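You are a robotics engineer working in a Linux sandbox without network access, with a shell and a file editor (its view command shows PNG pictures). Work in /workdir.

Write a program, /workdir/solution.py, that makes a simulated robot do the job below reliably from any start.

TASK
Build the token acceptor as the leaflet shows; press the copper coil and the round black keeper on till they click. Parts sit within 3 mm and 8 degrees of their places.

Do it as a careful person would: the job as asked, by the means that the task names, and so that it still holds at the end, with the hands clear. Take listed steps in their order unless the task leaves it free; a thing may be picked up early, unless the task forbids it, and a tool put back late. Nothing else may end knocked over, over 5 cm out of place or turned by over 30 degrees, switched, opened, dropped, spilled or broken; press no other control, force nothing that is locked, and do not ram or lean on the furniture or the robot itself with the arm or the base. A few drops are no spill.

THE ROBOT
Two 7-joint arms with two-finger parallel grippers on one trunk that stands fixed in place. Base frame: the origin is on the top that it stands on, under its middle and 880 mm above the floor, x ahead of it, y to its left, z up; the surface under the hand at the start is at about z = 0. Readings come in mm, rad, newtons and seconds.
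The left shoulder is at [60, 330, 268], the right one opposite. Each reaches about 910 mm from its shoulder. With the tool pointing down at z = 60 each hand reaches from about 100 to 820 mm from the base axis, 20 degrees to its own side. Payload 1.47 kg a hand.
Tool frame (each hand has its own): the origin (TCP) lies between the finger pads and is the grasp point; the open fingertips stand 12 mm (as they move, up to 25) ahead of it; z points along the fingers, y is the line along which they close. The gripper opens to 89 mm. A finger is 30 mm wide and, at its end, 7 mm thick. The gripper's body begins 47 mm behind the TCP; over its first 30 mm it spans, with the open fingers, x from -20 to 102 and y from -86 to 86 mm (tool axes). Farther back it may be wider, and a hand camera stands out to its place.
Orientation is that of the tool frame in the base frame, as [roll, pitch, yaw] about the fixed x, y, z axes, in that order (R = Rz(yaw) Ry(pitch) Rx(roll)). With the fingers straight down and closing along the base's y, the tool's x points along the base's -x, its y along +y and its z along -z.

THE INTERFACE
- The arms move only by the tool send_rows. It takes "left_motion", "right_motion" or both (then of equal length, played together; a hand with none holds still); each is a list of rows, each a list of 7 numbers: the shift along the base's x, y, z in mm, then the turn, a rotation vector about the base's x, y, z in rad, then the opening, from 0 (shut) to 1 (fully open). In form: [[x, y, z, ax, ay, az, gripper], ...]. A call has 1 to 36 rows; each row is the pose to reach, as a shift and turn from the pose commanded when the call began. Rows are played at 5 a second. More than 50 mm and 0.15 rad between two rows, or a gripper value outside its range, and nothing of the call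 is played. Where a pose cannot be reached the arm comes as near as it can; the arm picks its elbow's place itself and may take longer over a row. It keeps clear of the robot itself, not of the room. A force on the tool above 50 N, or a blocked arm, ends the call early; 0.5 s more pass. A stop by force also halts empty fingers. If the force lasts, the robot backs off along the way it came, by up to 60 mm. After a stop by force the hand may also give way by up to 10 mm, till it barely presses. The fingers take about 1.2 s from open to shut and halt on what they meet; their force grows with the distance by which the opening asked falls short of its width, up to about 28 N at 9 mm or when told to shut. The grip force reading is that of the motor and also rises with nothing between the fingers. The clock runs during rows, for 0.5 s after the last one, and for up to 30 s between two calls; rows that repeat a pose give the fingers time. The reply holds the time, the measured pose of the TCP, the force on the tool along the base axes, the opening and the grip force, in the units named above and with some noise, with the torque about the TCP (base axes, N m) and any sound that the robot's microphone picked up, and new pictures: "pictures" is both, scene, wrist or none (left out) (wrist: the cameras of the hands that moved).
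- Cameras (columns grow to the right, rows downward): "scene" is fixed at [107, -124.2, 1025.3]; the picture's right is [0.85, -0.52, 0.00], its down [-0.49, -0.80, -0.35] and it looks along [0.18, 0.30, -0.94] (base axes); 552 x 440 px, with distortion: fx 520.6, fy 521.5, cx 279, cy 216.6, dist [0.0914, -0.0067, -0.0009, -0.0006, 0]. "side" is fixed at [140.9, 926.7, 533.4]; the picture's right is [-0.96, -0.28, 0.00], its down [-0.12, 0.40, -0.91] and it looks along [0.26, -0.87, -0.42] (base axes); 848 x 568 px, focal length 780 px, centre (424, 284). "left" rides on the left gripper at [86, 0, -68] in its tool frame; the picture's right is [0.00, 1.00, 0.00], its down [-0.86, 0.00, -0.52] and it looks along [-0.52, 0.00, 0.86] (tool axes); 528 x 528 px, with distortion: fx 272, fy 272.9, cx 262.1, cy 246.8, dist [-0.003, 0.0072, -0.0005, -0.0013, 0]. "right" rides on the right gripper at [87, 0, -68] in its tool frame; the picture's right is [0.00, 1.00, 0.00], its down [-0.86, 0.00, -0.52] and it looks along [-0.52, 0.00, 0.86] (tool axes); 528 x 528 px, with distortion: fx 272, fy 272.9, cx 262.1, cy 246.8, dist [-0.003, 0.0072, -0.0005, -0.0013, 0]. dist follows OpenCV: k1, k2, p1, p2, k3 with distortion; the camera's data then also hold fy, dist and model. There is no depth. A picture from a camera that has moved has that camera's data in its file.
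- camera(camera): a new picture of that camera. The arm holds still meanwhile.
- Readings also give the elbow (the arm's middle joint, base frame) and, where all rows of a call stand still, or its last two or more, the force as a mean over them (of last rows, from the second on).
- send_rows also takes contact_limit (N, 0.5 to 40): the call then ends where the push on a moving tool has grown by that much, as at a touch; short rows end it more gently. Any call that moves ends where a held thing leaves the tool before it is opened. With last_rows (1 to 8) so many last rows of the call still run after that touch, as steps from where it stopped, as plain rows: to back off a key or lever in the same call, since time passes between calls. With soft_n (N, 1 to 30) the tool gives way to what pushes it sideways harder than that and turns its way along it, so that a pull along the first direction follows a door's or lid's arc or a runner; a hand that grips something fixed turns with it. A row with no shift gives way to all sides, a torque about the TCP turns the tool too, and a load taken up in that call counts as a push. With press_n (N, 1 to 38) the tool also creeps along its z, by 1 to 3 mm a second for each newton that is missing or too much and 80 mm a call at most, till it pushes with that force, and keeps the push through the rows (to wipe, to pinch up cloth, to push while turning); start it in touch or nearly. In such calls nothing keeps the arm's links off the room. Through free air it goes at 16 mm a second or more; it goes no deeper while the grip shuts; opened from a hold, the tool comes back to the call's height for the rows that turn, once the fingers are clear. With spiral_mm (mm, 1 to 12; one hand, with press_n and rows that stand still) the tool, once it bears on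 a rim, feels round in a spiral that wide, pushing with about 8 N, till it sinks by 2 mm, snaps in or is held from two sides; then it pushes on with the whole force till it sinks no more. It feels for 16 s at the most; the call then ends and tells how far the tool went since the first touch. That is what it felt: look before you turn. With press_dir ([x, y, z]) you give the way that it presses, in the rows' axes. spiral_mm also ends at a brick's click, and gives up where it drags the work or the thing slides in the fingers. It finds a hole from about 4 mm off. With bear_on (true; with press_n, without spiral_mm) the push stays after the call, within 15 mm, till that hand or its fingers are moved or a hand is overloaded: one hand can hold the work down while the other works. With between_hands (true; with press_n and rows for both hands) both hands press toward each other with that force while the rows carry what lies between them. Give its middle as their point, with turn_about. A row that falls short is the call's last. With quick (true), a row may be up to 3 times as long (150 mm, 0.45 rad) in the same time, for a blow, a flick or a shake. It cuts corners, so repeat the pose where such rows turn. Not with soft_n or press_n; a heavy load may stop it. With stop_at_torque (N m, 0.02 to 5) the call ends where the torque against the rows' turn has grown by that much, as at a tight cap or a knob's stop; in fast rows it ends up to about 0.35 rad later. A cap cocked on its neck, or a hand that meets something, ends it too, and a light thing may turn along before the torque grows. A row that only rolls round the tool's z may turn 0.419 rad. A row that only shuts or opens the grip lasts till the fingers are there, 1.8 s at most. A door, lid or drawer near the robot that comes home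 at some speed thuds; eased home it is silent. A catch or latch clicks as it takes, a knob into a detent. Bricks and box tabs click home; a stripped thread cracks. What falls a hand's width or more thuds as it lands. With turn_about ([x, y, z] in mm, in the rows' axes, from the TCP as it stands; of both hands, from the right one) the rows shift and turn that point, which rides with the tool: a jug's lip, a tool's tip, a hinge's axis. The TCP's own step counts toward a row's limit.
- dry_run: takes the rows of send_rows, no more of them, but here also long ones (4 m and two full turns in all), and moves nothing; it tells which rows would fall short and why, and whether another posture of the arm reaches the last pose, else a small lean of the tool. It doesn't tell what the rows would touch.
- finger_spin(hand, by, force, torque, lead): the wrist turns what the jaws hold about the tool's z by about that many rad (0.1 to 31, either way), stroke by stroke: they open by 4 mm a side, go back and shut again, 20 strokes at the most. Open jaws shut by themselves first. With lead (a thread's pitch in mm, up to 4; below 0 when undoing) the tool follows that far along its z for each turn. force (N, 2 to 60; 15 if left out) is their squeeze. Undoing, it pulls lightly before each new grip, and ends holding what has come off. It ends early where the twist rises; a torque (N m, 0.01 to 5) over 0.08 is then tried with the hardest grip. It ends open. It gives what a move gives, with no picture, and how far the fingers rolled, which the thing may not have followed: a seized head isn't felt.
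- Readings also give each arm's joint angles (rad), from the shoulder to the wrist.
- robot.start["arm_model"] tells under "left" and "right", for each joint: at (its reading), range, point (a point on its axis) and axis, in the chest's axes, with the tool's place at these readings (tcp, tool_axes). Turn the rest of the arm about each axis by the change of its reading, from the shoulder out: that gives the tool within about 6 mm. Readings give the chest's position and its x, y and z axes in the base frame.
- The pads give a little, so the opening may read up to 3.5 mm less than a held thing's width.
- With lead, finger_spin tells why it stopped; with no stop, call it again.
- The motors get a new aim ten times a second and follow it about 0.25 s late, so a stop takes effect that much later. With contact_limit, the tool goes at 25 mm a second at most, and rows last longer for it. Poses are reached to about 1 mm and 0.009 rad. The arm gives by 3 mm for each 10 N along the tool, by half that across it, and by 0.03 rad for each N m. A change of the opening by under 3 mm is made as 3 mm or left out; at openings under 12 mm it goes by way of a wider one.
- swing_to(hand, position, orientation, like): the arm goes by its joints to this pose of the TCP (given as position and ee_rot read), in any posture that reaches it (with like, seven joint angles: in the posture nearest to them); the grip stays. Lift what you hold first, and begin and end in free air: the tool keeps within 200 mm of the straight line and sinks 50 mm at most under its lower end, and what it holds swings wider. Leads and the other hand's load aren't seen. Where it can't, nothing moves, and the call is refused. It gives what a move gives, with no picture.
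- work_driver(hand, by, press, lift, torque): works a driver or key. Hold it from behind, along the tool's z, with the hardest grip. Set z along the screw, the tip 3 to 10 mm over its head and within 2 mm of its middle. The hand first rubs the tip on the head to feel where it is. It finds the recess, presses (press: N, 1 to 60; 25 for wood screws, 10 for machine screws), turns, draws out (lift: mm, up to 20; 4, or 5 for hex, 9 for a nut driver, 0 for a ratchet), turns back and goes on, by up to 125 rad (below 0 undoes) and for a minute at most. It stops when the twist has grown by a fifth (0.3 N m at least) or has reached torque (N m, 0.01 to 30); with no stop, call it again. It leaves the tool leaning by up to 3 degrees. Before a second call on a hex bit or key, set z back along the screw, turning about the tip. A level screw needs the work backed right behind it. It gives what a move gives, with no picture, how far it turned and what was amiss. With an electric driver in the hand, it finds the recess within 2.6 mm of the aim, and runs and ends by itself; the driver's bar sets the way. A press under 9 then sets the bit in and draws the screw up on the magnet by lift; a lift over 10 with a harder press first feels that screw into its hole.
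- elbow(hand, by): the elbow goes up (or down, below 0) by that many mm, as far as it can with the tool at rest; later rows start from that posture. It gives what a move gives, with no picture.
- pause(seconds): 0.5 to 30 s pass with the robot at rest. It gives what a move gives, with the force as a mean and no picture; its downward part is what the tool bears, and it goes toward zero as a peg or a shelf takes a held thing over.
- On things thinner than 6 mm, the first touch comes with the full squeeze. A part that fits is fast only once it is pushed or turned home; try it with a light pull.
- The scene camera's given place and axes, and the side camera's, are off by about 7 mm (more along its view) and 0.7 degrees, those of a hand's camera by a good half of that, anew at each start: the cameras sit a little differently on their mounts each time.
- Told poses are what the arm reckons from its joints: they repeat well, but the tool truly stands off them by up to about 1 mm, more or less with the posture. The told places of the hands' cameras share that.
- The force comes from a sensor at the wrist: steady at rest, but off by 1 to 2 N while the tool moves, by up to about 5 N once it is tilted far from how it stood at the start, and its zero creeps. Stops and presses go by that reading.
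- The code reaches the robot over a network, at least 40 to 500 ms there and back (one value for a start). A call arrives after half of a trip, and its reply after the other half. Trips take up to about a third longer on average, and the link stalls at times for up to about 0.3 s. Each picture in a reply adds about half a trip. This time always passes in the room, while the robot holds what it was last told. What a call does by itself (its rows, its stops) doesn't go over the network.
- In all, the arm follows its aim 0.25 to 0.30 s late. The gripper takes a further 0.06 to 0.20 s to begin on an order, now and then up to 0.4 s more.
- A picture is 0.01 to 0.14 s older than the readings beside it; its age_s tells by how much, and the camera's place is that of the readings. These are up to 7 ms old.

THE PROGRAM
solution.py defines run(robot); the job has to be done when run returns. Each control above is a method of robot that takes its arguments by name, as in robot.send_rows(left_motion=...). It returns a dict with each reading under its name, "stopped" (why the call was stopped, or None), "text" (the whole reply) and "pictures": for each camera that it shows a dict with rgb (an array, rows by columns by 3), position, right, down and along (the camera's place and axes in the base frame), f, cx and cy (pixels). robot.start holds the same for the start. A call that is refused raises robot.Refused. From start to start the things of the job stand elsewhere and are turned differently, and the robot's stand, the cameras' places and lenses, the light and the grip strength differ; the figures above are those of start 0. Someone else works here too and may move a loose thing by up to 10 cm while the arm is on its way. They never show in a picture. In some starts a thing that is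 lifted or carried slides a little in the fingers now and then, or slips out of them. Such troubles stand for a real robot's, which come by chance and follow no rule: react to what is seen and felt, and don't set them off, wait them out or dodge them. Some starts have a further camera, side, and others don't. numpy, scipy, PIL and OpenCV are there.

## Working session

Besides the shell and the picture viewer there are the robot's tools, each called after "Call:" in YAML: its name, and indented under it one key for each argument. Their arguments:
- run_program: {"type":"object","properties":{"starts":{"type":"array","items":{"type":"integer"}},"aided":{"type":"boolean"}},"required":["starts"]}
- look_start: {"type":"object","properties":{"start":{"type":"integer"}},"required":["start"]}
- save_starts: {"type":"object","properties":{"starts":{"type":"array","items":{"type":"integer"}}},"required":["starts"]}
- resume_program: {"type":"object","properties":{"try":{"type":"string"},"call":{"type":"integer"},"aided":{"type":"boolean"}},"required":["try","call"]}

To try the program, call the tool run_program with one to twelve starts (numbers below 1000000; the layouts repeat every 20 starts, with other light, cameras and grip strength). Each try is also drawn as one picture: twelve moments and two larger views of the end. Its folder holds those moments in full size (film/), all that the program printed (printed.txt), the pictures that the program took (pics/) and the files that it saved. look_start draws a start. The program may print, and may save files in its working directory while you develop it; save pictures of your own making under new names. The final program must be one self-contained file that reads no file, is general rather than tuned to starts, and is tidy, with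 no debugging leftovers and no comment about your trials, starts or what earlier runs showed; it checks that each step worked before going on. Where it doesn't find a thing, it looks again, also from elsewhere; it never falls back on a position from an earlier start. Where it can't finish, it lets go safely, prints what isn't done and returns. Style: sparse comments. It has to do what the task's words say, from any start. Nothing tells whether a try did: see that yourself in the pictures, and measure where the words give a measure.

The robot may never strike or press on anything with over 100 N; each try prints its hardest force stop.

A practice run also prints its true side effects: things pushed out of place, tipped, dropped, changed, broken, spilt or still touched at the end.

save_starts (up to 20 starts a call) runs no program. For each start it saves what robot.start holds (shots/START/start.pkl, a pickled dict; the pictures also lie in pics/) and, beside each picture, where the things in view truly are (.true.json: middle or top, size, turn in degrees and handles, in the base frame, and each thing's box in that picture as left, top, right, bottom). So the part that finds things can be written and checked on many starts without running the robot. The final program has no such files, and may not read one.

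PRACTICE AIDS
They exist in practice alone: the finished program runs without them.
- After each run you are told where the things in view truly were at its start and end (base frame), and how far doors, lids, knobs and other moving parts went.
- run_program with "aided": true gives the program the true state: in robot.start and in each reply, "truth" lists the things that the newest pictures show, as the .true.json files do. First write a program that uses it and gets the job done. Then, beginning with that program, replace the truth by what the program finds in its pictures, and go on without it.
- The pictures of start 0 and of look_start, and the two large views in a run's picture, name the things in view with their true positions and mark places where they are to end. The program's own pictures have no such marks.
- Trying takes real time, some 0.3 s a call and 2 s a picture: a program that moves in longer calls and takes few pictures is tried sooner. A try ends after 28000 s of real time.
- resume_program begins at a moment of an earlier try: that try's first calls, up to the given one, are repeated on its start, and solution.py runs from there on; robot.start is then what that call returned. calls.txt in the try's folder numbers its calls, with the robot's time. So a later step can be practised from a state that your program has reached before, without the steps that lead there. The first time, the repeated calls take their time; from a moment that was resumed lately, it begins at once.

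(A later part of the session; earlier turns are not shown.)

```bash
cd /workdir && cat src/g_job.py
```

```text
from f_plan import *
from z_dev import note, keep, checkpoint, sabotage, TWEAK  # DEV


# ---------------------------------------------------------------- the job

HOPS = [(0, 0), (0, 0), (0.8, 0), (-0.8, 0), (0, 0.7), (0, -0.7), (0.7, 0.6), (-0.7, -0.6), (0.7, -0.6), (-0.7, 0.6),
        (1.6, 0), (-1.6, 0)]


class Job:
    def __init__(self, robot):
        self.robot = robot
        self.hands = [Hand(robot, "left"), Hand(robot, "right")]
        self.bench = None
        self.loose, self.last_seen, self.seated, self.clicked = {}, {}, [], set()

    def use(self, hand):
        for other in self.hands:
            if other is not hand and not other.parked:
                other.park()
        return hand

    def nearer_first(self, point):
        return self.hands if point[1] > 0 else self.hands[::-1]

    def relief(self, but):
        bench = self.bench
        return Relief([(BOARD, bench.board), (BACKDROP, bench.board), (CHASSIS, bench.chassis), (FEET, np.eye(4))]
                      + [(part.shape, bench.seat(part)) for part in self.seated if part is not but]
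                      + [(part.shape, T) for part, T in self.loose.items() if part is not but])

    # ---- looking

    def look(self, hand, goal=None, margin=0):
        if goal is not None:
            self.use(hand).travel(goal)
        picture = self.robot.camera(camera=hand.side)["pictures"][hand.side]
        hand.now = camera_pose(picture) @ inv(hand.camera)
        keep(self, hand, picture)  # DEV
        return View(picture, hand.mount, [(gripper(round(max(hand.gap - margin, 0))), hand.now)])

    def furnished(self, view, but=None):
        """The view, told of what stands in it; the gate plate is clear and dims what is under it."""
        shown = [part for part in self.seated if part in (ON_TOP if PLATE in self.seated else INSIDE) and part is not but]
        view.blockers[1:] = [(CHASSIS, self.bench.chassis)] + [(part.shape, self.bench.seat(part)) for part in shown]
        return view

    def scan(self, hand, goal=None):
        return self.furnished(self.look(hand, goal)).segment(self.bench)

    def follow_chassis(self, view):
        score, frame = sighted(view, self.bench.chassis)
        note("frame", score, offset(frame, self.bench.chassis))  # DEV
        if score < 0.3:
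            return self.bench.chassis
        self.bench.chassis = slid(self.bench.chassis, offset(frame, self.bench.chassis)[[0, 1, 5]])
        return frame

    def stations(self, hand, shift=(0, 0), twist=0):
        return [tool(carry(self.bench.board, [x + shift[0], (140 + shift[1]) * hand.sign, z]), twist * hand.sign)
                for x, z in ((120, 165), (-27, 200))]

    def survey(self):
        """Find the chassis, how each camera sits on its hand, and the parts."""
        self.bench, views = Bench(find_board([View(self.robot.start["pictures"]["scene"])])), []
        for hand in self.hands:
            hand.move(pose(hand.aim[:3, :3], [min(hand.aim[0, 3], 285), hand.aim[1, 3], 205]))
            hand.park()
        for hand in self.hands:
            for twists in ((80, 0, -80), (55, -25, -100), (100, 25, -55)):
                goals = [hand.over(self.bench.chassis[:3, 3] + 143 * Z, twist * hand.sign) for twist in twists]
                seen = [self.look(hand, goal) for goal in self.stations(hand) + goals]
                mount, frame = calibrate(seen[1:], find_board(seen))
                for view in seen:
                    view.T = view.told @ mount
                note("calib", hand.side, frame[:3, 3], edge_support(seen[2:], CHASSIS, frame))  # DEV
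                if edge_support(seen[2:], CHASSIS, frame) > 0.45:
                    break
            else:
                raise Trouble("the chassis was not found")
            hand.mount, self.bench = mount, Bench(frame)
            views += [self.furnished(view).segment(self.bench) for view in seen]
        self.loose = identify(PARTS, views, self.bench)
        note("survey", [part.name for part in PARTS if part not in self.loose])  # DEV

    def search(self, part, shift, twist):
        """Look over the table again, with the other hand too unless the part shows plainly."""
        last, views = self.last_seen.get(part, self.bench.chassis)[:3, 3], []
        for hand, least in zip(self.nearer_first(last), (SURE, 0.42)):
            over_chassis = [hand.over(self.bench.chassis[:3, 3] + 160 * Z, twist + side) for side in (40, -40)]
            views += [self.scan(hand, goal) for goal in self.stations(hand, shift, twist) + over_chassis]
            self.loose.update(identify([other for other in PARTS if other not in self.seated], views, self.bench, least))
            note("search", part.name, hand.side, part in self.loose and self.loose[part][:3, 3])  # DEV
            if part in self.loose:
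                return True
        return False

    def inspect(self, part):
        """Measure how the part lies, from close by; False if it is not where it was."""
        point = part.centre(self.loose[part])
        hand, views = self.nearer_first(point)[0], []
        for twists in ((45, -45), (-100,), (0,), (100,)):
            for twist in twists:
                goals = [backed(hand.over(point, twist, tilt), 125 if part is PLATE else 108) for tilt in (0, -12, -24, -32)]
                views.insert(0, self.scan(hand, next((T for T in goals if hand.fold(T) > 145), goals[-1])))
                spots = [spot for spot in patches(part, views[:2], self.bench) if np.linalg.norm((spot - point)[:2]) < 25]
            if not spots:
                note("inspect", part.name, "gone")  # DEV
                return False
            spot = min(spots, key=lambda spot: np.linalg.norm(spot - point))
            score, T = locate(part, views[:2], spot, self.bench, self.loose[part])
            note("inspect", part.name, score, T if T is None else (T[:3, 3], T[2, :3]))  # DEV
            if score > SURE - 0.03 * (len(views) - 2):
                self.loose[part] = T
                return True
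        return False

    def in_place(self, part, T, slack):
        distance, degrees = apart(part.nearest(T, self.bench.seat(part)), self.bench.seat(part))
        return distance < slack and degrees < 5.5

    def is_seated(self, hand, part, felt=True):
        """Whether the part is in its place; one view will do for a part that was felt all the way down."""
        views = []
        for twist in (None, 60, -60):
            goal = None if twist is None else backed(hand.over(part.centre(self.bench.seat(part)), twist), 90)
            views.append(self.furnished(self.look(hand, goal), part))
            self.follow_chassis(views[-1])
            self.furnished(views[-1], part).segment(self.bench)
            rise, tip = (0.05, 0.05) if twist is None else (3, 0.12)
            T = refine(part, views, self.bench.seat(part), (2, 2, rise, tip, tip, 0.1), reach=4)
            note("seated", part.name, likeness(part, views, T), offset(T, self.bench.seat(part)))  # DEV
            if (likeness(part, views, T) > (0.42 if part is KEEPER else 0.55) and (felt or len(views) > 1)
                    and self.in_place(part, T, 1.5 if twist is None else 2.2)):
                return True
        return False

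    # ---- taking a part

    def choose(self, part, tried, detours):
        """The cheapest plan within the arm's reach; plans like those tried before cost more."""
        def cost(plan):
            return plan.cost + (0 if plan.final else 8 + 6 * detours) + 7 * sum(map(plan.resemblance, tried))

        T = self.loose[part]
        near, far = self.nearer_first(T[:3, 3])
        scene = part, T, self.bench, self.relief(part), {near: 0, far: 4} if abs(T[1, 3]) < 140 else {near: 0}
        planner = Planner(*scene)
        plans, reserves = planner.direct(), [(14, planner.aside), (60, lambda: Planner(*scene, rough=True).aside())]
        for _ in range(30):
            while reserves and min(map(cost, plans), default=NEVER) > reserves[0][0]:
                plans += reserves.pop(0)[1]()
            if not plans:
                break
            plan = min(plans, key=cost)
            plans.remove(plan)
            tried.append(plan)
            hand = self.use(plan.hand)
            way = across(plan.pick, plan.release, carry(plan.held, part.shape.corners))
            if hand.can_reach(raised(backed(plan.pick, 50)), plan.pick, *way, plan.release):
                note("plan", part.name, plan.final, plan.cost, hand.side, plan.width, plan.gap, hand.twist(plan.pick), angle(plan.pick[:3, 2], -Z), hand.twist(plan.release), angle(plan.release[:3, 2], -Z), part.centre(plan.held))  # DEV
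                return plan
            note("unreachable", plan.cost, plan.hand.side)  # DEV
        raise Trouble(f"no way was found to take the {part.name}")

    def take(self, part, plan):
        """Grip the part and return its pose in the tool."""
        hand = plan.hand
        hand.opening = plan.gap / WIDEST
        hand.travel(backed(plan.pick, 50))
        if abs(hand.gap - plan.gap) > 2:
            hand.set_gap(plan.gap)
        view = self.scan(hand)
        T = refine(part, [view], plan.pick @ plan.held, (1.5, 1.5, 0.1, 0.005, 0.005, 0.02), reach=4)
        note("pregrasp", likeness(part, [view], T), offset(T, plan.pick @ plan.held))  # DEV
        if likeness(part, [view], T) < 0.4:
            raise Trouble(f"the {part.name} is not where it was")
        self.loose[part] = T
        plan.pick = T @ inv(plan.held)
        if hand.feel(backed(plan.pick, 28), plan.pick, force=6, stride=4.5) and apart(hand.now, plan.pick)[0] > 2.5:
            raise Trouble(f"a finger met something at the {part.name}")
        held = pose(plan.held[:3, :3], (inv(hand.now) @ T)[:3, 3])
        held[1, 3] = plan.held[1, 3]
        note("at pick", offset(hand.now, plan.pick), hand.reply["stopped"])  # DEV
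        hand.set_gap(0)
        note("grip", hand.gap, plan.width)  # DEV
        if not -3.8 < hand.gap - plan.width < 1.5:
            hand.set_gap(plan.gap)
            raise Trouble(f"the {part.name} is not in the fingers as meant")
        hand.clicked = False
        hand.held = part.name, held  # DEV
        return held

    def check_grip(self, part, plan):
        if plan.hand.gap < plan.width - 3.8:
            raise Trouble(f"the {part.name} has slipped out")

    def bring(self, part, plan, *goals):
        sabotage(part, plan, goals)  # DEV
        plan.hand.move(*goals)
        self.check_grip(part, plan)

    # ---- putting it down

    def put_down(self, part, plan, release, held):
        hand = plan.hand
        self.bring(part, plan, *across(hand.aim, release, carry(held, part.shape.corners)), shifted(release, 14 * Z))
        hand.feel(release, force=5, stride=2.5)
        note("put down", offset(hand.now, release), hand.reply["stopped"])  # DEV
        self.loose[part] = laid_flat(part, hand.now @ held, self.bench)
        hand.set_gap(plan.gap if release is plan.pick else plan.width + 14)
        hand.move(raised(hand.aim, CARRY))

    def line_up(self, part, plan, goal, held, *way):
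        """Hold the part over its place; return the chassis' frame and the part's pose in the tool."""
        hand, frame, seen = plan.hand, self.bench.chassis, held
        for height in (part.entry + 12, part.entry + 8, part.entry + 8):
            self.bring(part, plan, *way, frame @ shifted(goal, height * Z) @ inv(seen))
            view, before, way = self.furnished(self.look(hand, margin=2)), seen, ()
            seen = pose_in_hand(part, view, hand.now, held)
            view.blockers += [(part.shape, hand.now @ seen)] * (part is not PLATE)
            frame = self.follow_chassis(view)
            if apart(seen, before)[0] < 2 and apart(seen, before)[1] < 2.5:
                break
            release = frame @ goal @ inv(seen)
            if (angle(release[:3, 2], -Z) > 32
                    or self.relief(part).crowding(release[:3, :3], release[None, :3, 3] + Z, plan.width)[0] >= NEVER):
                raise Trouble(f"the {part.name} has slid too far in the fingers")
            held = seen
        return frame, seen

    def put_in(self, part, plan, held):
        """Lower the part into its place, trying around it where it meets a rim; True if it was felt all the way down."""
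        hand = plan.hand
        goal = part.nearest(part.place, inv(self.bench.chassis) @ plan.release @ plan.held)
        way = shifted(hand.aim, 12 * Z), *across(hand.aim, plan.release, carry(held, part.shape.corners))
        engaged, on_posts = max(part.entry - 3.5, 2.8), part in (PLATE, LEVER)

        def to_go():
            return (inv(frame) @ hand.now @ held)[2, 3] - goal[2, 3]

        def sink(*goals, force=4):
            hand.feel(*goals, force=force, stride=1.2)
            note("down", attempt, offset(inv(frame) @ hand.now @ held, goal), force, bool(hand.reply["stopped"]))  # DEV
            self.check_grip(part, plan)

        def wiggle():
            pivot, start = frame @ (KEEPER.place if on_posts else part.place), hand.aim
            for degrees in (0, 0.7, -0.7, 1.5, -1.5) + (() if on_posts else (2.5, -2.5)):
                if to_go() > 2.5 and part not in PRESSED:
                    turned = pivot @ pose(turn(Z, degrees)) @ inv(pivot) @ start
                    sink(shifted(hand.aim, 1.5 * Z), shifted(turned, 1.5 * Z), shifted(turned, -(to_go() + 1.5) * Z), force=6)

        for attempt, hop in enumerate(HOPS[:6] if on_posts else HOPS + [(1.6 * x, 2 * y) for x, y in HOPS]):
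            afresh = on_posts or attempt % 6 == 0
            if afresh:
                frame, held = self.line_up(part, plan, goal, held, *way)
                frame = nudged(frame, TWEAK.get(part.name, np.zeros(6)))  # DEV
                way = ()
            home = frame @ goal @ inv(held)
            home = shifted(home, (home[:3, :2] @ hop) * [1, 1, 0])
            if afresh:
                hand.settle(shifted(home, (part.entry + 4) * Z))
                sink(shifted(hand.aim, -(to_go() + 1.5) * Z))
            else:
                sink(shifted(hand.aim, 2 * Z), shifted(home, (part.entry + 1.5) * Z), shifted(home, -1.5 * Z))
            if to_go() < engaged:
                wiggle()
                if to_go() < 2.5 or not on_posts:
                    break
                hand.move(shifted(hand.aim, (part.entry + 4 - to_go()) * Z), stride=4)
            elif to_go() < part.entry:
                engaged = max(engaged, to_go() - 1.5)
        else:
            raise Trouble(f"the {part.name} does not go into its place")
        self.loose[part], down = frame @ goal, to_go() < 2.5
        hand.set_gap(plan.width + RELEASE)
        hand.move(shifted(hand.aim, 45 * Z))
        return down

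    def press(self, hand, part):
        """Push the part home with shut fingertips, harder each time, till it clicks."""
        top = carry(self.bench.seat(part), part.shape.corners[:, 2].max() * Z)
        goal = tool(top + fingertip(0) * Z, heading_of(hand.aim))
        hand.opening = 0.0
        hand.travel(shifted(goal, 35 * Z))
        for forces in ((16, 27, 38), (38, 38)):
            hand.move(*[shifted(goal, 14 * Z)] * 4)
            hand.feel(shifted(goal, -3 * Z), force=4, stride=2)
            note("touch", offset(hand.now, goal))  # DEV
            for force in forces:
                if not hand.clicked:
                    hand.push([hand.aim] * 6, force)
                    note("press", force, offset(hand.now, goal), hand.reply[hand.side + "_ft_force"], hand.clicked)  # DEV
            hand.ease(30)
            if hand.clicked:
                break
        return hand.clicked

    # ---- the whole job

    def fit(self, part, stuck):
        """Get the part into its place from wherever it is; one that is stuck is taken out even if it looks right."""
        tried, detours = [], 0
        outlooks = itertools.cycle((((0, 0), 0), ((-20, 70), 50), ((0, -60), -50)))
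        for _ in range(24):
            plan = held = None
            try:
                if part not in self.loose and not self.search(part, *next(outlooks)):
                    continue
                if not self.inspect(part):
                    self.last_seen[part] = self.loose.pop(part)
                    continue
                hand = self.nearer_first(self.loose[part][:3, 3])[0]
                if apart(self.loose[part], self.bench.seat(part))[0] > 8:
                    self.clicked.discard(part)
                if part not in self.clicked and (stuck or not self.in_place(part, self.loose[part], 2)):
                    plan = self.choose(part, tried, detours)
                    hand, held, stuck = plan.hand, self.take(part, plan), False
                    if not plan.final:
                        self.put_down(part, plan, plan.release, held)
                        detours += 1
                        continue
                    down = self.put_in(part, plan, held)
                    if part in PRESSED and hand.clicked:
                        self.clicked.add(part)
                    elif not self.is_seated(hand, part, down):
                        continue
                if part in PRESSED and part not in self.clicked:
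                    hand.clicked = False
                    stuck = not self.press(hand, part)
                    if stuck:
                        continue
                    self.clicked.add(part)
                del self.loose[part]
                return self.seated.append(part)
            except (Trouble, self.robot.Refused) as trouble:
                note("TROUBLE", trouble)  # DEV
                self.recover(part, plan, held)
        raise Trouble(f"the {part.name} could not be fitted")

    def recover(self, part, plan, held):
        """Put back what is still held, or note where it fell, and lift the hands clear."""
        if held is not None and plan.hand.opening == 0:
            hand = plan.hand
            try:
                self.check_grip(part, plan)
                self.put_down(part, plan, plan.pick, held)
            except Trouble:
                if hand.gap > 4:
                    hand.feel(shifted(hand.aim, -TRAVEL * Z), force=4, stride=4)
                self.loose[part] = laid_flat(part, hand.now @ held, self.bench)
                hand.set_gap(plan.gap)
        for hand in self.hands:
            if not hand.parked and hand.aim[2, 3] < CARRY - 5:
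                hand.send(hand.route([backed(hand.aim, 20), raised(backed(hand.aim, 20), CARRY)]))
        self.stand_clear()

    def check(self, parts):
        """Look at these parts once more; any that has left its place is to be fitted again."""
        hand = min(self.hands, key=lambda hand: hand.parked)
        for part in parts:
            if not self.is_seated(hand, part):
                note("UNSEATED", part.name)  # DEV
                self.seated.remove(part)
                self.loose[part] = self.bench.seat(part)

    def work(self):
        for stage, open_to_view in ((INSIDE, INSIDE), (PARTS, [KEEPER])):
            for attempt in range(4):
                missing = [part for part in stage if part not in self.seated]
                for part in missing:
                    checkpoint(self)  # DEV
                    self.fit(part, attempt > 1)
                if missing:
                    self.check(open_to_view)
            if any(part not in self.seated for part in stage):
                raise Trouble("a part does not stay in its place")

    def stand_clear(self):
        for hand in self.hands:
            try:
                if not hand.parked:
                    hand.park()
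            except (Trouble, self.robot.Refused) as trouble:
                print("A hand could not be parked:", trouble)


def run(robot):
    job = Job(robot)
    try:
        job.survey()
        job.work()
        print("The token acceptor is built.")
    except (Trouble, robot.Refused) as trouble:
        print(f"Stopped: {trouble}. Not fitted:", ", ".join(part.name for part in PARTS if part not in job.seated))
    job.stand_clear()
```

```bash
cd /workdir && sed -n 60,175p runs/027_start866/calls.txt | cut -c1-200; ls runs/027_start866/pics | head -120 | tr '\n' ' '; cat runs/027_start866/printed.txt
```

```text
60 138.5 s swing_to
61 140.6 s swing_to
62 142.0 s send_rows
63 142.1 s camera
64 147.2 s send_rows
65 147.3 s camera
66 150.2 s dry_run
67 155.2 s send_rows
68 156.2 s send_rows
69 156.3 s camera
70 158.3 s send_rows
71 159.5 s send_rows
72 161.7 s swing_to
73 163.7 s swing_to
74 165.1 s send_rows
75 165.4 s camera
76 170.6 s send_rows
77 170.7 s camera
78 172.2 s send_rows
79 174.4 s swing_to
80 174.5 s camera
81 176.0 s swing_to
82 176.1 s camera
83 177.7 s swing_to
84 177.8 s camera
85 181.3 s send_rows
86 181.4 s camera
87 192.2 s swing_to
88 193.6 s send_rows
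89 193.7 s camera
90 198.8 s send_rows
91 198.9 s camera
92 202.1 s dry_run
93 205.7 s send_rows
94 205.8 s camera
95 207.8 s send_rows
96 209.0 s send_rows
97 211.7 s swing_to
98 214.2 s swing_to
99 215.6 s send_rows
100 215.7 s camera
101 220.9 s send_rows
102 221.0 s camera
103 224.1 s dry_run
104 227.7 s send_rows
105 227.8 s camera
106 229.8 s send_rows
107 231.0 s send_rows
108 233.7 s swing_to
109 236.2 s swing_to
110 237.6 s send_rows
111 237.7 s camera
112 242.8 s send_rows
113 242.9 s camera
114 246.0 s dry_run
115 249.6 s send_rows
116 249.7 s camera
117 251.6 s send_rows
118 252.8 s send_rows
119 255.6 s swing_to
120 258.1 s swing_to
121 259.5 s send_rows
122 259.6 s camera
123 264.7 s send_rows
124 264.8 s camera
125 267.9 s dry_run
126 271.5 s send_rows
127 271.6 s camera
128 273.5 s send_rows
129 274.8 s send_rows
130 277.5 s swing_to
131 280.0 s swing_to
132 281.4 s send_rows
133 281.5 s camera
134 286.6 s send_rows
135 286.7 s camera
136 289.7 s dry_run
137 293.3 s send_rows
138 293.4 s camera
139 295.3 s send_rows
140 296.5 s send_rows
141 299.3 s swing_to
142 301.8 s swing_to
143 303.2 s send_rows
144 303.3 s camera
145 308.4 s send_rows
146 308.5 s camera
147 311.6 s dry_run
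148 315.2 s send_rows
149 315.2 s camera
150 317.2 s send_rows
151 318.4 s send_rows
152 321.1 s swing_to
153 323.6 s swing_to
154 325.0 s send_rows
155 325.2 s camera
156 330.3 s send_rows
157 330.4 s camera
158 333.6 s dry_run
159 337.2 s send_rows
160 337.3 s camera
161 339.2 s send_rows
162 340.5 s send_rows
163 343.2 s swing_to
164 345.7 s swing_to
165 347.1 s send_rows
166 347.2 s camera
167 352.3 s send_rows
168 352.4 s camera
169 361.6 s dry_run
170 365.4 s send_rows
171 365.6 s camera
172 367.5 s send_rows
173 368.8 s send_rows
174 371.5 s swing_to
175 374.0 s swing_to
000_left.json 000_left.png 000_right.json 000_right.png 000_scene.json 000_scene.png 000_side.json 000_side.png 008_left.json 008_left.png 010_left.json 010_left.png 013_left.json 013_left.png 015_left.json 015_left.png 018_left.json 018_left.png 022_right.json 022_right.png 024_right.json 024_right.png 027_right.json 027_right.png 029_right.json 029_right.png 032_right.json 032_right.png 036_right.json 036_right.png 039_right.json 039_right.png 044_right.json 044_right.png 057_right.json 057_right.png 059_right.json 059_right.png 063_right.json 063_right.png 070_right.json 070_right.png 076_right.json 076_right.png 082_left.json 082_left.png 084_left.json 084_left.png 089_left.json 089_left.png 096_left.json 096_left.png 099_left.json 099_left.png 102_left.json 102_left.png 104_left.json 104_left.png 106_left.json 106_left.png 109_left.json 109_left.png 113_left.json 113_left.png 115_left.json 115_left.png 119_left.json 119_left.png 125_left.json 125_left.png 128_left.json 128_left.png 131_left.json 131_left.png 138_left.json 138_left.png 140_left.json 140_left.png 144_left.json 144_left.png 150_left.json 150_left.png 153_left.json 153_left.png 156_left.json 156_left.png 163_left.json 163_left.png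 165_left.json 165_left.png 168_left.json 168_left.png 175_left.json 175_left.png 177_left.json 177_left.png 181_left.json 181_left.png 187_left.json 187_left.png 190_left.json 190_left.png 193_left.json 193_left.png 199_left.json 199_left.png 202_left.json 202_left.png 205_left.json 205_left.png 212_left.json 212_left.png 214_left.json 214_left.png 218_left.json 218_left.png 228_left.json 228_left.png 230_left.json 230_left.png The token acceptor is built.
```

```bash
cd /workdir && cat src/c_view.py src/d_find.py
```

```text
from b_models import *


# ---------------------------------------------------------------- pictures

def ramp(value, low, high):
    """-1 at low and beyond, 1 at high and beyond."""
    return np.clip(2 * (value - low) / (high - low) - 1, -1, 1)


def sample(image, uv, how=cv2.INTER_LINEAR):
    uv = uv.astype(np.float32)
    return cv2.remap(image, uv[..., 0], uv[..., 1], how)


def camera_pose(picture):
    u, _, v = np.linalg.svd(np.array([picture[axis] for axis in ("right", "down", "along")], float).T)
    return pose(u @ v, picture["position"])


BOARD_TINT = np.array([-0.19, -0.13])
TABLE_TINT = np.array([-0.01, -0.02])
WARM = {"copper", "yellow", "red"}


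class View:
    """A picture, where it was taken from, and the things (shape, pose) that may stand in the way, the hand first."""

    def __init__(self, picture, mount=np.eye(4), blockers=()):
        self.told = camera_pose(picture)
        self.T = self.told @ mount
        self.blockers = list(blockers)
        self.focal = np.array([picture["f"], picture.get("fy", picture["f"])], float)
        self.centre = np.array([picture["cx"], picture["cy"]], float)
        self.dist = np.array(picture.get("dist", np.zeros(5)), float)
        self.rgb = picture["rgb"].astype(np.float32)
        self.size = np.array(self.rgb.shape[1::-1])
        self.image = cv2.GaussianBlur(self.rgb, (0, 0), 0.6)
        logs = np.log(cv2.GaussianBlur(self.rgb, (0, 0), 0.8) + 8)
        self.tint = logs[..., ::2] - logs[..., 1:2]
        self.light = logs.mean(2)
        self.maps = {}

    @property
    def eye(self):
        return self.T[:3, 3]

    def pixels(self, local):
        xy = local[..., :2] / np.maximum(local[..., 2:], 5)
        near = np.clip(xy, -1.2, 1.2)
        x, y = near[..., 0], near[..., 1]
        r2 = x * x + y * y
        k1, k2, p1, p2, k3 = self.dist
        bend = np.stack([2 * p1 * x * y + p2 * (r2 + 2 * x * x), p1 * (r2 + 2 * y * y) + 2 * p2 * x * y], -1)
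        return (xy + near * (r2 * (k1 + r2 * (k2 + r2 * k3)))[..., None] + bend) * self.focal + self.centre

    def project(self, points):
        return self.pixels(carry(inv(self.T), points))

    def rays(self, uv):
        local = np.concatenate([(uv - self.centre) / self.focal, np.ones(uv.shape[:-1] + (1,))], -1)
        for _ in range(2):
            local[..., :2] += (uv - self.pixels(local * 10)) / self.focal
        return local @ self.T[:3, :3].T

    def on_level(self, uv, height):
        way = self.rays(uv)
        return self.eye + way * ((height - self.eye[2]) / np.minimum(way[..., 2:], -1e-3))

    def scale(self, point):
        """Pixels for a millimetre at a point."""
        return self.focal[0] / max((point - self.eye) @ self.T[:3, 2], 5)

    def shows(self, points, margin=4):
        uv = self.project(points)
        return ((uv > margin) & (uv < self.size - 1 - margin)).all(-1)

    def blocked(self, points, own=None):
        hidden = np.zeros(len(points), bool)
        for shape, T in self.blockers:
            if shape is not own:
                hidden |= shape.hides(carry(inv(T), points), carry(inv(T), self.eye), 0.4)
        return hidden

    def cover(self, shape, T, solids=None, grow=0, corner=(0, 0), size=None):
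        """The pixels that a shape covers."""
        mask = np.zeros(tuple((self.size if size is None else size)[::-1]), np.uint8)
        local = inv(self.T) @ T
        for index in range(len(shape.hulls)) if solids is None else solids:
            points = carry(local, shape.hulls[index])
            if points[:, 2].max() > 20:
                hull = cv2.convexHull(np.round((self.pixels(points) - corner) * 16).astype(np.int32))
                cv2.fillConvexPoly(mask, hull, 1, shift=4)
        return (cv2.dilate(mask, np.ones((2 * grow + 1,) * 2, np.uint8)) if grow else mask) > 0

    def segment(self, bench):
        """Score each pixel from -1 to 1 for each of the parts' colours; 0 where nothing can be told."""
        grid = np.stack(np.meshgrid(*(np.arange(n, dtype=float) for n in self.size // 2)), -1) * 2 + 0.5
        spots = [cv2.resize(carry(inv(bench.board), self.on_level(grid, z)).astype(np.float32), tuple(self.size))
                 for z in (0, BOARD_TOP)]
        beyond = [(np.abs(spot[..., :2] - BOARD.centre[0, :2]) - BOARD.half[0, :2]).max(2) for spot in spots]
        board, table = beyond[1] < -1.5, np.minimum(*beyond) > 1.5
        covers = {shape: self.cover(shape, T, grow=2) for shape, T in self.blockers if shape is not CHASSIS}
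        lever = covers.pop(LEVER.shape, False)
        hand, covered = covers[self.blockers[0][0]], np.any(list(covers.values()), 0)
        chassis = self.cover(CHASSIS, bench.chassis, grow=3)
        fittings = self.cover(CHASSIS, bench.chassis, range(FIRST_PIN, len(CHASSIS.hulls)), grow=2)
        deck = cv2.erode(self.cover(DECK, bench.chassis).astype(np.uint8), np.ones((5, 5), np.uint8)) > 0
        deck &= ~fittings & ~self.cover(CHASSIS, bench.chassis, WALLS, grow=3)
        bare = in_field(spots[0], bench.board) & ~covered & ~chassis
        self.clear = bare | chassis & ~hand
        casts = np.r_[self.tint[board & bare][::7] - BOARD_TINT, self.tint[table & bare][::21] - TABLE_TINT]
        a, b = np.moveaxis(self.tint - (np.median(casts, 0) if len(casts) > 50 else 0), 2, 0)
        window = cv2.getStructuringElement(cv2.MORPH_RECT, (41, 41))
        around = cv2.resize(cv2.morphologyEx(cv2.GaussianBlur(self.light, (0, 0), 1.5)[::2, ::2], cv2.MORPH_CLOSE, window),
                            tuple(self.size))
        grey = np.minimum(ramp(a + 0.7 * b, -0.24, -0.06), ramp(np.hypot(a, b), 0.32, 0.16))
        dark = ramp(around - self.light + 0.55 * (board & ~chassis), 0.3, 0.7)
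        maps = {"black": np.minimum(grey, dark),
                "copper": np.minimum.reduce([ramp(a, 0.02, 0.16), ramp(-b - 0.25 * a, -0.04, 0.08),
                                             ramp(a + 0.4 * b, -0.08, 0.04)]),
                "yellow": np.minimum.reduce([ramp(-b, 0.16, 0.3), ramp(a, -0.12, 0.04), ramp(-b - 1.2 * a, -0.05, 0.08)]),
                "red": np.minimum(ramp(a, 0.12, 0.36), ramp(0.4 * a + b, -0.08, 0.04)),
                "blue": np.minimum(ramp(b, 0.06, 0.24), ramp(b - a, 0.2, 0.4)),
                "teal": np.minimum.reduce([ramp(b - a, 0.16, 0.38), ramp(a, -0.15, -0.35), ramp(0.4 * a + b, 0.05, -0.05)])}
        for colour, score in maps.items():
            kin = WARM if colour in WARM else {colour}
            doubt = np.any([hand] + [cover for shape, cover in covers.items() if kin & set(shape.colour)], 0)
            if colour == "yellow":
                doubt |= fittings
            if colour in ("black", "copper"):
                doubt |= np.where(chassis, ~(deck | lever), (beyond[0] < 1.5) & (beyond[1] > -1.5))
            self.maps[colour] = np.where(np.where(score > 0, doubt, covered), 0, score).astype(np.float32)
        self.maps["coil"] = np.maximum(self.maps["black"], self.maps["copper"])
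        return self


def in_field(points, frame):
    """Whether points in the board's frame lie on the free part of the table, where loose parts are looked for."""
    x, y = points[..., 0], points[..., 1]
    base = carry(frame, points)
    feet = np.minimum(np.hypot(base[..., 0] - 60, np.abs(base[..., 1]) - 330), np.hypot(base[..., 0], base[..., 1]))
    return (x > -200) & (x < np.where(y > -185, 243, 218)) & (np.abs(y) < 350) & (feet > 72)


# ---------------------------------------------------------------- fitting shapes to pictures

class Trace:
    """The edges of a shape as a view should show them; local is the shape's pose from the camera."""

    def __init__(self, view, shape, local):
        self.view, self.shape, self.local = view, shape, local
        self.eye = inv(local)[:3, 3]
        points, tangents, face_a, face_b, owners = shape.outline(self.eye)
        seen = carry(local, points)
        uv = view.pixels(seen)
        keep = (seen[:, 2] > 20) & ((uv > 4) & (uv < view.size - 5)).all(1)
        keep[keep] = ~shape.hides(points[keep], self.eye)
        keep[keep] = ~view.blocked(carry(view.T, seen[keep]), shape)
        step = view.pixels(carry(local, points + 0.1 * tangents)) - uv
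        keep &= np.linalg.norm(step, axis=1) > 0.03
        self.points, self.owners, self.uv, self.along = points[keep], owners[keep], uv[keep], unit(step[keep])
        self.outward = unit(face_a + face_b)[keep]
        across = self.along[:, ::-1] * [1, -1]
        outer = view.pixels(carry(local, self.points + 0.1 * self.outward)) - self.uv
        self.across = across * np.where((across * outer).sum(1) < 0, -1, 1)[:, None]
        sight = self.eye - self.points
        self.turning = (face_a[keep] * sight).sum(1) * (face_b[keep] * sight).sum(1) < 0

    def _profiles(self, image, steps, how=cv2.INTER_LINEAR):
        line = self.uv[:, None] + self.across[:, None] * steps[:, None]
        return sum(sample(image, line + side * self.along[:, None], how) for side in (-0.7, 0, 0.7)) / 3

    def to_edges(self, reach):
        """For each sample, how far across it the picture has an edge, and the weight of that."""
        steps = np.arange(-reach - 1, reach + 1.01, 0.5)
        profiles = self._profiles(self.view.image, steps, cv2.INTER_CUBIC)
        slope = np.linalg.norm(profiles[:, 2:] - profiles[:, :-2], axis=2)
        peaks = (slope[:, 1:-1] >= slope[:, 2:]) & (slope[:, 1:-1] > slope[:, :-2])
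        merit = peaks * np.sqrt(slope[:, 1:-1]) * np.exp(-0.5 * (steps[2:-2] / (0.6 * reach)) ** 2)
        best, rows = merit.argmax(1) + 1, np.arange(len(merit))
        before, peak, after = (slope[rows, best + k] for k in (-1, 0, 1))
        shift = steps[best + 1] + 0.25 * (before - after) / np.minimum(before - 2 * peak + after, -1e-6)
        between = self.uv[None] - self.uv[:, None]
        beside, ahead = (np.abs((between * way[:, None]).sum(2)) for way in (self.across, self.along))
        crowded = ((beside > 0.6) & (beside < 2.8) & (ahead < 0.7 * beside + 1) & (beside > 0.8 * ahead)
                   & (np.abs(self.along @ self.along.T) > 0.8)).any(1)
        self.trust = np.where(crowded, 0.15, 1.0)
        return np.clip(shift, -reach, reach), np.clip((peak - 3) / 10, 0, 1) * (merit.max(1) > 0) * self.trust

    def to_contour(self, reach, colour):
        """The same for the border of a coloured patch, along the shape's silhouette."""
        patch = np.r_[self.shape.painted(colour), False]
        past = self.view.rays(self.uv + 1.5 * self.across) @ (self.view.T @ self.local)[:3, :3]
        outer = self.turning & patch[self.owners] & ~patch[self.shape.first_hit(self.eye, past)[0]]
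        steps = np.arange(-reach - 2, reach + 2.01, 0.5)
        gain = np.cumsum(self._profiles(self.view.maps[colour], steps), 1) / 2
        inner = np.arange(4, len(steps) - 4)
        contrast = np.minimum(gain[:, inner] - gain[:, inner - 4], gain[:, inner] - gain[:, inner + 4]) / 2
        best = (contrast - 0.4 * np.abs(steps[inner]) / reach).argmax(1)
        return steps[inner][best] + 0.25, np.clip(1.6 * contrast[np.arange(len(best)), best], 0, 1) * outer

    def support(self, slack, inner):
        """How much edge the picture bears out, and how much is sought; inner weighs the edges off the silhouette."""
        if len(self.uv) < 5:
            return 0.0, 0.0
        shift, weight = self.to_edges(2)
        share = np.where(self.turning, 1, inner)
        return share @ (np.sqrt(weight * self.trust) * np.exp(-0.5 * (shift / slack) ** 2)), share @ self.trust


def adjust(terms, spread, stages, start=None):
    """Find the numbers that bring edges onto pictures.

    terms: (view, shape, function from the numbers to the shape's pose from the camera); spread: how far each
    number is expected from 0; stages: (reach in pixels, colour whose patch is fitted or None for plain edges).
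    """
    spread = np.asarray(spread, float)
    x = np.zeros(len(spread)) if start is None else start
    for reach, colour in stages:
        misses, weights, slopes = [], [], []
        for view, shape, local in terms:
            trace = Trace(view, shape, local(x))
            if len(trace.uv) < 5:
                continue
            shift, weight = trace.to_contour(reach, colour) if colour else trace.to_edges(reach)
            moved = np.array([carry(local(x + step), trace.points) for step in 1e-4 * np.eye(len(x))])
            slopes.append(((view.pixels(moved) - trace.uv) * trace.across).sum(2).T / 1e-4)
            misses.append(shift)
            weights.append(weight)
        if not misses:
            break
        miss, weight, slope = np.concatenate(misses), np.concatenate(weights), np.concatenate(slopes)
        noise = 0.6 + 0.25 * reach
        step = np.zeros(len(x))
        for tolerance in np.geomspace(reach, max(0.35, reach / 5), 6):
            trust = weight / (1 + ((miss - slope @ step) / tolerance) ** 2) / noise ** 2
            step = np.linalg.solve(slope.T @ (slope * trust[:, None]) + np.diag(spread ** -2),
                                   slope.T @ (trust * miss) - x / spread ** 2)
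        x = x + step
    return x


def edge_stages(*reaches):
    return [(reach, None) for reach in reaches]


def edge_support(views, shape, T, slack=0.7, inner=1.0):
    found, sought = np.sum([Trace(view, shape, inv(view.T) @ T).support(slack, inner) for view in views], 0)
    return found / max(sought, 10)


def slid(frame, x):
    return nudged(frame, np.array([x[0], x[1], 0, 0, 0, x[2]]))


def find_board(views):
    """The chassis' frame, roughly: where a green oblong with a gap for the chassis fits the pictures best."""
    cell = 4.0
    x, y = np.meshgrid(np.arange(-40, 720, cell), np.arange(-640, 640, cell), indexing="ij")
    points = np.stack([x, y, np.full_like(x, BOARD_TOP)], -1)
    votes, count = 0, 0
    for view in views:
        green = ramp(-view.tint.sum(2), 0.08, 0.3) * (np.abs(view.tint).max(2) < 0.45)
        for shape, T in view.blockers:
            green[view.cover(shape, T, grow=2)] = 0
        seen = view.shows(points)
        votes, count = votes + sample(green, view.project(points)) * seen, count + seen
    top = (votes / np.maximum(count, 1)).astype(np.float32)
    u, v = np.meshgrid(np.arange(-60, 76) * cell, np.arange(-70, 71) * cell, indexing="ij")
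    best = -np.inf, None
    for yaw in np.arange(-30, 31, 2):
        local = np.stack([u, v, np.zeros_like(u)], -1) @ turn(Z, yaw)
        beyond = (np.abs(local - BOARD.centre[0]) - BOARD.half[0])[..., :2].max(2)
        gap = (np.abs(local[..., 0]) < 55) & (np.abs(local[..., 1]) < 78)
        pattern = np.where(beyond < 0, np.where(gap, -1, 1), np.where(beyond < 20, -1, 0)).astype(np.float32)
        _, score, _, (j, i) = cv2.minMaxLoc(cv2.matchTemplate(top, pattern, cv2.TM_CCORR))
        if score > best[0]:
            best = score, seat(x[i + 60, 0], y[0, j + 70], 0, yaw)
    return best[1]


def calibrate(views, frame):
    """How the camera truly sits on its hand, and the chassis' frame, from views with the wrist turned."""
    def term(index):
        wander = slice(9 + 3 * index, 12 + 3 * index)
        return lambda x: inv(shifted(views[index].told, x[wander]) @ nudged(np.eye(4), x[3:9])) @ slid(frame, x)

    spread = [20, 20, 0.1] + [4, 4, 6] + [0.012] * 3 + [0.2] * 3 * len(views)
    x = None
    for shapes, reaches in (((CHASSIS, BOARD), (14, 14, 10, 8, 6)), ((CHASSIS,), (4, 3, 2, 2))):
        terms = [(view, shape, term(index)) for index, view in enumerate(views) for shape in shapes]
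        x = adjust(terms, spread, edge_stages(*reaches), x)
    return nudged(np.eye(4), x[3:9]), slid(frame, x)


def sighted(view, frame):
    """The chassis' frame as this view shows it; the arm stands off its reckoning differently in each posture."""
    back = inv(view.T)
    x = adjust([(view, CHASSIS, lambda x: back @ slid(frame, x))], (5, 5, 0.05), edge_stages(12, 9, 6, 4))
    found = []
    for start, doubt in ((frame, 0), (slid(frame, x), 0.03)):
        T = nudged(start, adjust([(view, CHASSIS, lambda x: back @ nudged(start, x))],
                                 (1, 1, 0.3, 0.002, 0.002, 0.006), edge_stages(4, 3, 2, 2)))
        found.append((edge_support([view], CHASSIS, T) - doubt, T))
    return max(found, key=lambda pair: pair[0])
from c_view import *
from z_dev import note  # DEV


# ---------------------------------------------------------------- finding the parts

def levels(part):
    """The heights that a part may lie at: on the acceptor, on the board or on the table."""
    return PLATE_TOP if part in ON_TOP else DECK_TOP, BOARD_TOP, 0.0


def ground(part, points, bench):
    within = [(np.abs(carry(inv(T), points) - shape.centre[0]) < shape.half[0])[..., :2].all(-1)
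              for shape, T in ((DECK, bench.chassis), (BOARD, bench.board))]
    return np.select(within, levels(part)[:2], 0.0)


def patches(part, views, bench):
    """Places where the views show a patch of about the part's colour and size, at the height where they agree best."""
    groups, rise = [], 11 if part is PLATE else 7
    for view in views:
        mask = cv2.morphologyEx(((view.maps[part.colour] > 0.45) & view.clear).astype(np.uint8), cv2.MORPH_OPEN,
                                np.ones((5, 5), np.uint8))
        _, _, boxes, middles = cv2.connectedComponentsWithStats(mask)
        for area, uv in zip(boxes[1:, cv2.CC_STAT_AREA], middles[1:]):
            level = next(z for z in levels(part) if ground(part, view.on_level(uv, z + rise), bench) >= z)
            points = np.array([view.on_level(uv, level + rise + perch * (level > BOARD_TOP)) for perch in (0, 12, 24)])
            if 0.35 < area / view.scale(points[0]) ** 2 / part.area < 6:
                group = next((g for g in groups if np.linalg.norm((g[0] - points)[:, :2], axis=1).min() < 14), None)
                if group is None:
                    groups.append([points])
                else:
                    group.append(points)
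    groups.sort(key=len, reverse=True)
    return [np.median(group, 0)[np.argmin(np.std(group, 0).sum(1) + [0, 1, 2])] for group in groups]


def resting_turns(part, point, bench, anyhow):
    """The ways that a part may lie at a point, each with the number of the face that it lies on; anyhow, it leans any way."""
    local = carry(inv(bench.board), point)
    to_rim = np.abs(np.abs(local - BOARD.centre[0]) - BOARD.half[0])[:2]
    leans = [np.eye(3)]
    if anyhow:
        leans = [turn(axis, degrees) for count, degrees in ((5, 19), (8, 38)) for axis in circle(count)]
    elif to_rim.min() < part.shape.radius + 3 and part is not PLATE:
        k = to_rim.argmin()
        outward = bench.board[:3, k] * np.sign(local[k] - BOARD.centre[0, k])
        leans.append(turn(np.cross(Z, outward), 24))
    turns, known = [], np.zeros((0, 3 if part.is_round else 9))
    for lean, (face, up), yaw in itertools.product(leans, enumerate([Z] if part is PLATE else [Z, -Z, Y, -Y, X, -X]),
                                                   range(0, 360, 15)):
        R = lean @ turn(Z, yaw) @ aligning(up, Z)
        twins = np.array([(R @ twin[:3, :3])[:, 2 if part.is_round else slice(None)].ravel() for twin in part.alike])
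        if not (np.abs(known - twins[0]).max(1) < 0.02).any():
            turns.append((face, R))
            known = np.r_[known, twins]
    return turns


def guesses(part, views, point, bench, anyhow):
    """Poses near point whose silhouettes match the part's patch best."""
    turns = resting_turns(part, point, bench, anyhow)
    hulls = [part.shape.hulls[k] - part.middle for k in part.patch]
    extent = max(np.linalg.norm(hull, axis=1).max() for hull in hulls)
    rotations = np.array([R for _, R in turns])
    scores, normal, target = np.zeros(len(turns)), np.zeros((len(turns), 3, 3)), np.zeros((len(turns), 3))
    for view in views:
        zoom = min(1.0, max(1.0, 14 / extent) / view.scale(point))
        half = int(1.25 * extent * view.scale(point) * zoom) + 4
        slack = int((7 + 0.25 * extent) * view.scale(point) * zoom) + 1
        middle = view.project(point)
        steps = np.arange(-half - slack, half + slack + 1) / zoom
        window = sample(view.maps[part.colour], np.stack(np.meshgrid(steps, steps), -1) + middle)
        outlines = [np.round(((view.project(np.einsum("nij,pj->npi", rotations, hull) + point) - middle) * zoom + half) * 16)
                    .astype(np.int32) for hull in hulls]
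        found = np.zeros((len(turns), 2))
        for n in range(len(turns)):
            inside = np.zeros((2 * half + 1,) * 2, np.uint8)
            for outline in outlines:
                cv2.fillConvexPoly(inside, cv2.convexHull(outline[n]), 1, shift=4)
            ring = cv2.dilate(inside, np.ones((5, 5), np.uint8)) - inside
            pattern = (inside / max(inside.sum(), 1) - ring / max(ring.sum(), 1)).astype(np.float32)
            _, score, _, found[n] = cv2.minMaxLoc(cv2.matchTemplate(window, pattern, cv2.TM_CCORR))
            scores[n] += score
        way = unit(view.rays(middle + (found - slack) / zoom))
        across = np.eye(3) - way[:, :, None] * way[:, None, :]
        normal += across
        target += across @ view.eye
    normal += 0.01 * np.eye(3)
    centres = np.linalg.solve(normal, (target + 0.01 * point)[..., None])[..., 0]
    chosen, faces = [], set()
    for n in np.argsort(-scores):
        face, R = turns[n]
        T = pose(R, centres[n] - R @ part.middle)
        new_face = face not in faces and scores[n] > 0.8 * scores.max()
        if (len(chosen) < (8 if anyhow else 4) or new_face) and all(apart(part.nearest(T, P), P)[1] > 20 for P in chosen):
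            chosen.append(T)
            faces.add(face)
    return chosen


def refine(part, views, T, spread, axes=np.eye(3), reach=6):
    """Fit the part's pose to the views; spread is how far it may be off, along and about the given axes."""
    centre = part.centre(T)

    def moved(x):
        R = Rotation.from_rotvec(axes @ x[3:]).as_matrix()
        return pose(R @ T[:3, :3], centre + axes @ x[:3] + R @ (T[:3, 3] - centre))

    terms = [(view, part.shape, lambda x, back=inv(view.T): back @ moved(x)) for view in views]
    coarse = [(r, part.colour) for r in (reach, 0.75 * reach, 0.5 * reach) if r >= 3]
    return moved(adjust(terms, spread, coarse + edge_stages(*(6, 5, 4) * (part is PLATE), 3, 2.5, 2, 1.5)))


def colour_marks(part, view, T):
    """How well the part's patch, its trimmings and its holes show: sums and weights for each."""
    shape, marks = part.shape, np.zeros((3, 2))
    corners = view.project(carry(T, np.vstack([shape.hulls[k] for k, own in enumerate(shape.colour) if own])))
    low, high = corners.min(0) - 6, corners.max(0) + 6
    pitch = max(1.0, np.sqrt(np.prod(high - low) / 3000))
    uv = np.stack(np.meshgrid(*(np.arange(a, b, pitch) for a, b in zip(low, high))), -1)
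    eye = carry(inv(T), view.eye)
    solid = shape.first_hit(eye, view.rays(uv).reshape(-1, 3) @ T[:3, :3])[0].reshape(uv.shape[:2])
    inside = np.r_[shape.painted(part.colour), False][solid]
    if inside.sum() < 8:
        return marks
    outside = ndimage.distance_transform_edt(~inside) * pitch
    shown = sample(view.maps[part.colour], uv)
    marks[0] = (shown[inside].mean() - shown[(outside > 1.4) & (outside < 5)].mean()) / 2, 1
    for colour in set(shape.colour) - {None, part.colour, "black"}:
        trim = np.r_[shape.painted(colour), False][solid]
        weight = min(1.0, trim.sum() * pitch ** 2 / 25)
        marks[1] += (weight * sample(view.maps[colour], uv)[trim].mean(), weight) if weight else 0
    for x, y, radius, z, side in shape.holes if part is not PLATE else ():
        middle = np.array([x, y, z])
        weight = np.clip(2.5 * side * unit(eye - middle)[2] - 0.4, 0, 1)
        if weight and view.shows(carry(T, middle)) and not view.blocked(carry(T, [middle]))[0]:
            core, rim = (sample(view.light, view.project(carry(T, middle + share * radius * circle(12)))[None]).mean()
                         for share in (0.45, 1.45))
            marks[2] += weight * ramp(rim - core, 0.0, 0.35), weight
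    return marks


def likeness(part, views, T):
    """About 1 where the views show the part in pose T, and under SURE where they do not."""
    marks = sum(colour_marks(part, view, T) for view in views)
    patch, trim, holes = marks[:, 0] / np.maximum(marks[:, 1], 1)
    return 0.6 * edge_support(views, part.shape, T) + 0.45 * patch + 0.08 * trim + 0.08 * holes


SURE, PLAIN = 0.62, 0.74
LOOSE, FLAT = (6, 6, 4, 0.25, 0.25, 0.25), (6, 6, 0.5, 0.004, 0.004, 0.25)


def float_height(part, T, bench):
    """How far the part's lowest point is over what lies under it; on the chassis it may perch on anything."""
    points = carry(T, part.shape.edges[0])
    under = ground(part, points, bench)
    return min((points[:, 2] - under).min(), 0 if under.max() > BOARD_TOP else np.inf)


def laid_flat(part, T, bench):
    """T tipped onto the nearest face and let down."""
    up = T[2, :3]
    face = np.round(unit(up * (np.abs(up) == np.abs(up).max())))
    if part.is_round and not face[2]:
        face = unit(up * [1, 1, 0])
    R = aligning(T[:3, :3] @ face, Z) @ T[:3, :3]
    flat = pose(R, part.centre(T) - R @ part.middle)
    bottom = carry(flat, part.shape.edges[0])[:, 2].min()
    return shifted(flat, Z * (ground(part, flat[:3, 3], bench) - bottom))


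def locate(part, views, point, bench, last=None):
    """The likeness and pose that fit best near point; where the part was last seen there in a pose, more are tried."""
    views = [view for view in views
             if view.shows(point, 10) and not view.blocked(point + 14 * unit(view.eye - point)[None])[0]]
    views = sorted(views, key=lambda view: -view.scale(point))[:3]

    def fits(guess):
        loose = refine(part, views, guess, LOOSE)
        flat = refine(part, views, laid_flat(part, guess if part is PLATE else loose, bench), FLAT)
        return [(likeness(part, views, T) - doubt - 0.03 * np.clip(abs(float_height(part, T, bench)) - 2, 0, 4), T)
                for T, doubt in ((loose, 0.05), (flat, 0.0))]

    if not views:
        return 0.0, None
    found = [fit for guess in guesses(part, views, point, bench, False) for fit in fits(guess)]
    if last is not None:
        found += fits(last)
        if max(score for score, _ in found) < PLAIN:
            found += [fit for guess in guesses(part, views, point, bench, True) for fit in fits(guess)]
    score, T = max(found, key=lambda pair: pair[0])
    if score > 0.5 and part in (ROCKER, SWITCH, PLATE, KEEPER):
        for R in HALF_TURNS[2:] if part is PLATE else HALF_TURNS[:1] if part is KEEPER else HALF_TURNS:
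            found += fits(T @ pose(R, part.middle - R @ part.middle))
    return max(found, key=lambda pair: pair[0])


def overlap(part, T, other, other_pose):
    return other.shape.distance(carry(inv(other_pose), [part.centre(T)]))[0] < 4


def identify(parts, views, bench, least=0.45):
    """Where the views show these parts; a patch goes to the part that fits it best."""
    fits, plain = [], {}
    for part in sorted(parts, key=lambda part: part.colour == "black"):
        for point in patches(part, views, bench)[:12]:
            if not any(other.shape.distance(carry(inv(T), [point]))[0] < 3 for other, T in plain.items() if other is not PLATE):
                score, T = locate(part, views, point, bench)
                fits.append((score, T, part))
                if score > PLAIN:
                    plain[part] = T
                    break
    found = {}
    for score, T, part in sorted(fits, key=lambda fit: -fit[0]):
        if score > least and part not in found and not any(overlap(part, T, *other) for other in found.items()):
            found[part] = T
    identify.fits = fits  # DEV
    return found


def pose_in_hand(part, view, at, held):
    """The part's pose in the tool, which is at at; held is how it was taken, but it may have slid and tipped since."""
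    def fitted(start, spread):
        T = refine(part, [view], at @ start, spread, at[:3, :3], 0)
        return edge_support([view], part.shape, T, 1.1, 0.5), inv(at) @ T

    found = [fitted(held, (0.15, 0.3, 1.0, 0.003, 0.012, 0.012))]
    note("in hand", found[0][0], offset(found[0][1], held))  # DEV
    pivot = pose(p=part.centre(held) * [0, 1, 1])
    for slide, degrees in itertools.product((-2.5, 0, 2.5, 5, 7.5, 10), (0, -4, 4, -9, 9, -16, 16, -25, 25)):
        start = shifted(pivot @ pose(turn(Y, degrees)) @ inv(pivot) @ held, -slide * at[2, :3])
        score, T = fitted(start, (0.5, 0.3, 1.5, 0.003, 0.04, 0.012))
        found.append((score - 0.065 - 0.004 * apart(T, held)[1], T))
    if max(f[0] for f in found[1:]) > found[0][0]:  # DEV
        note("slid?", max(f[0] for f in found[1:]), offset(max(found[1:], key=lambda f: f[0])[1], held))  # DEV
    return max(found, key=lambda pair: pair[0])[1]
```

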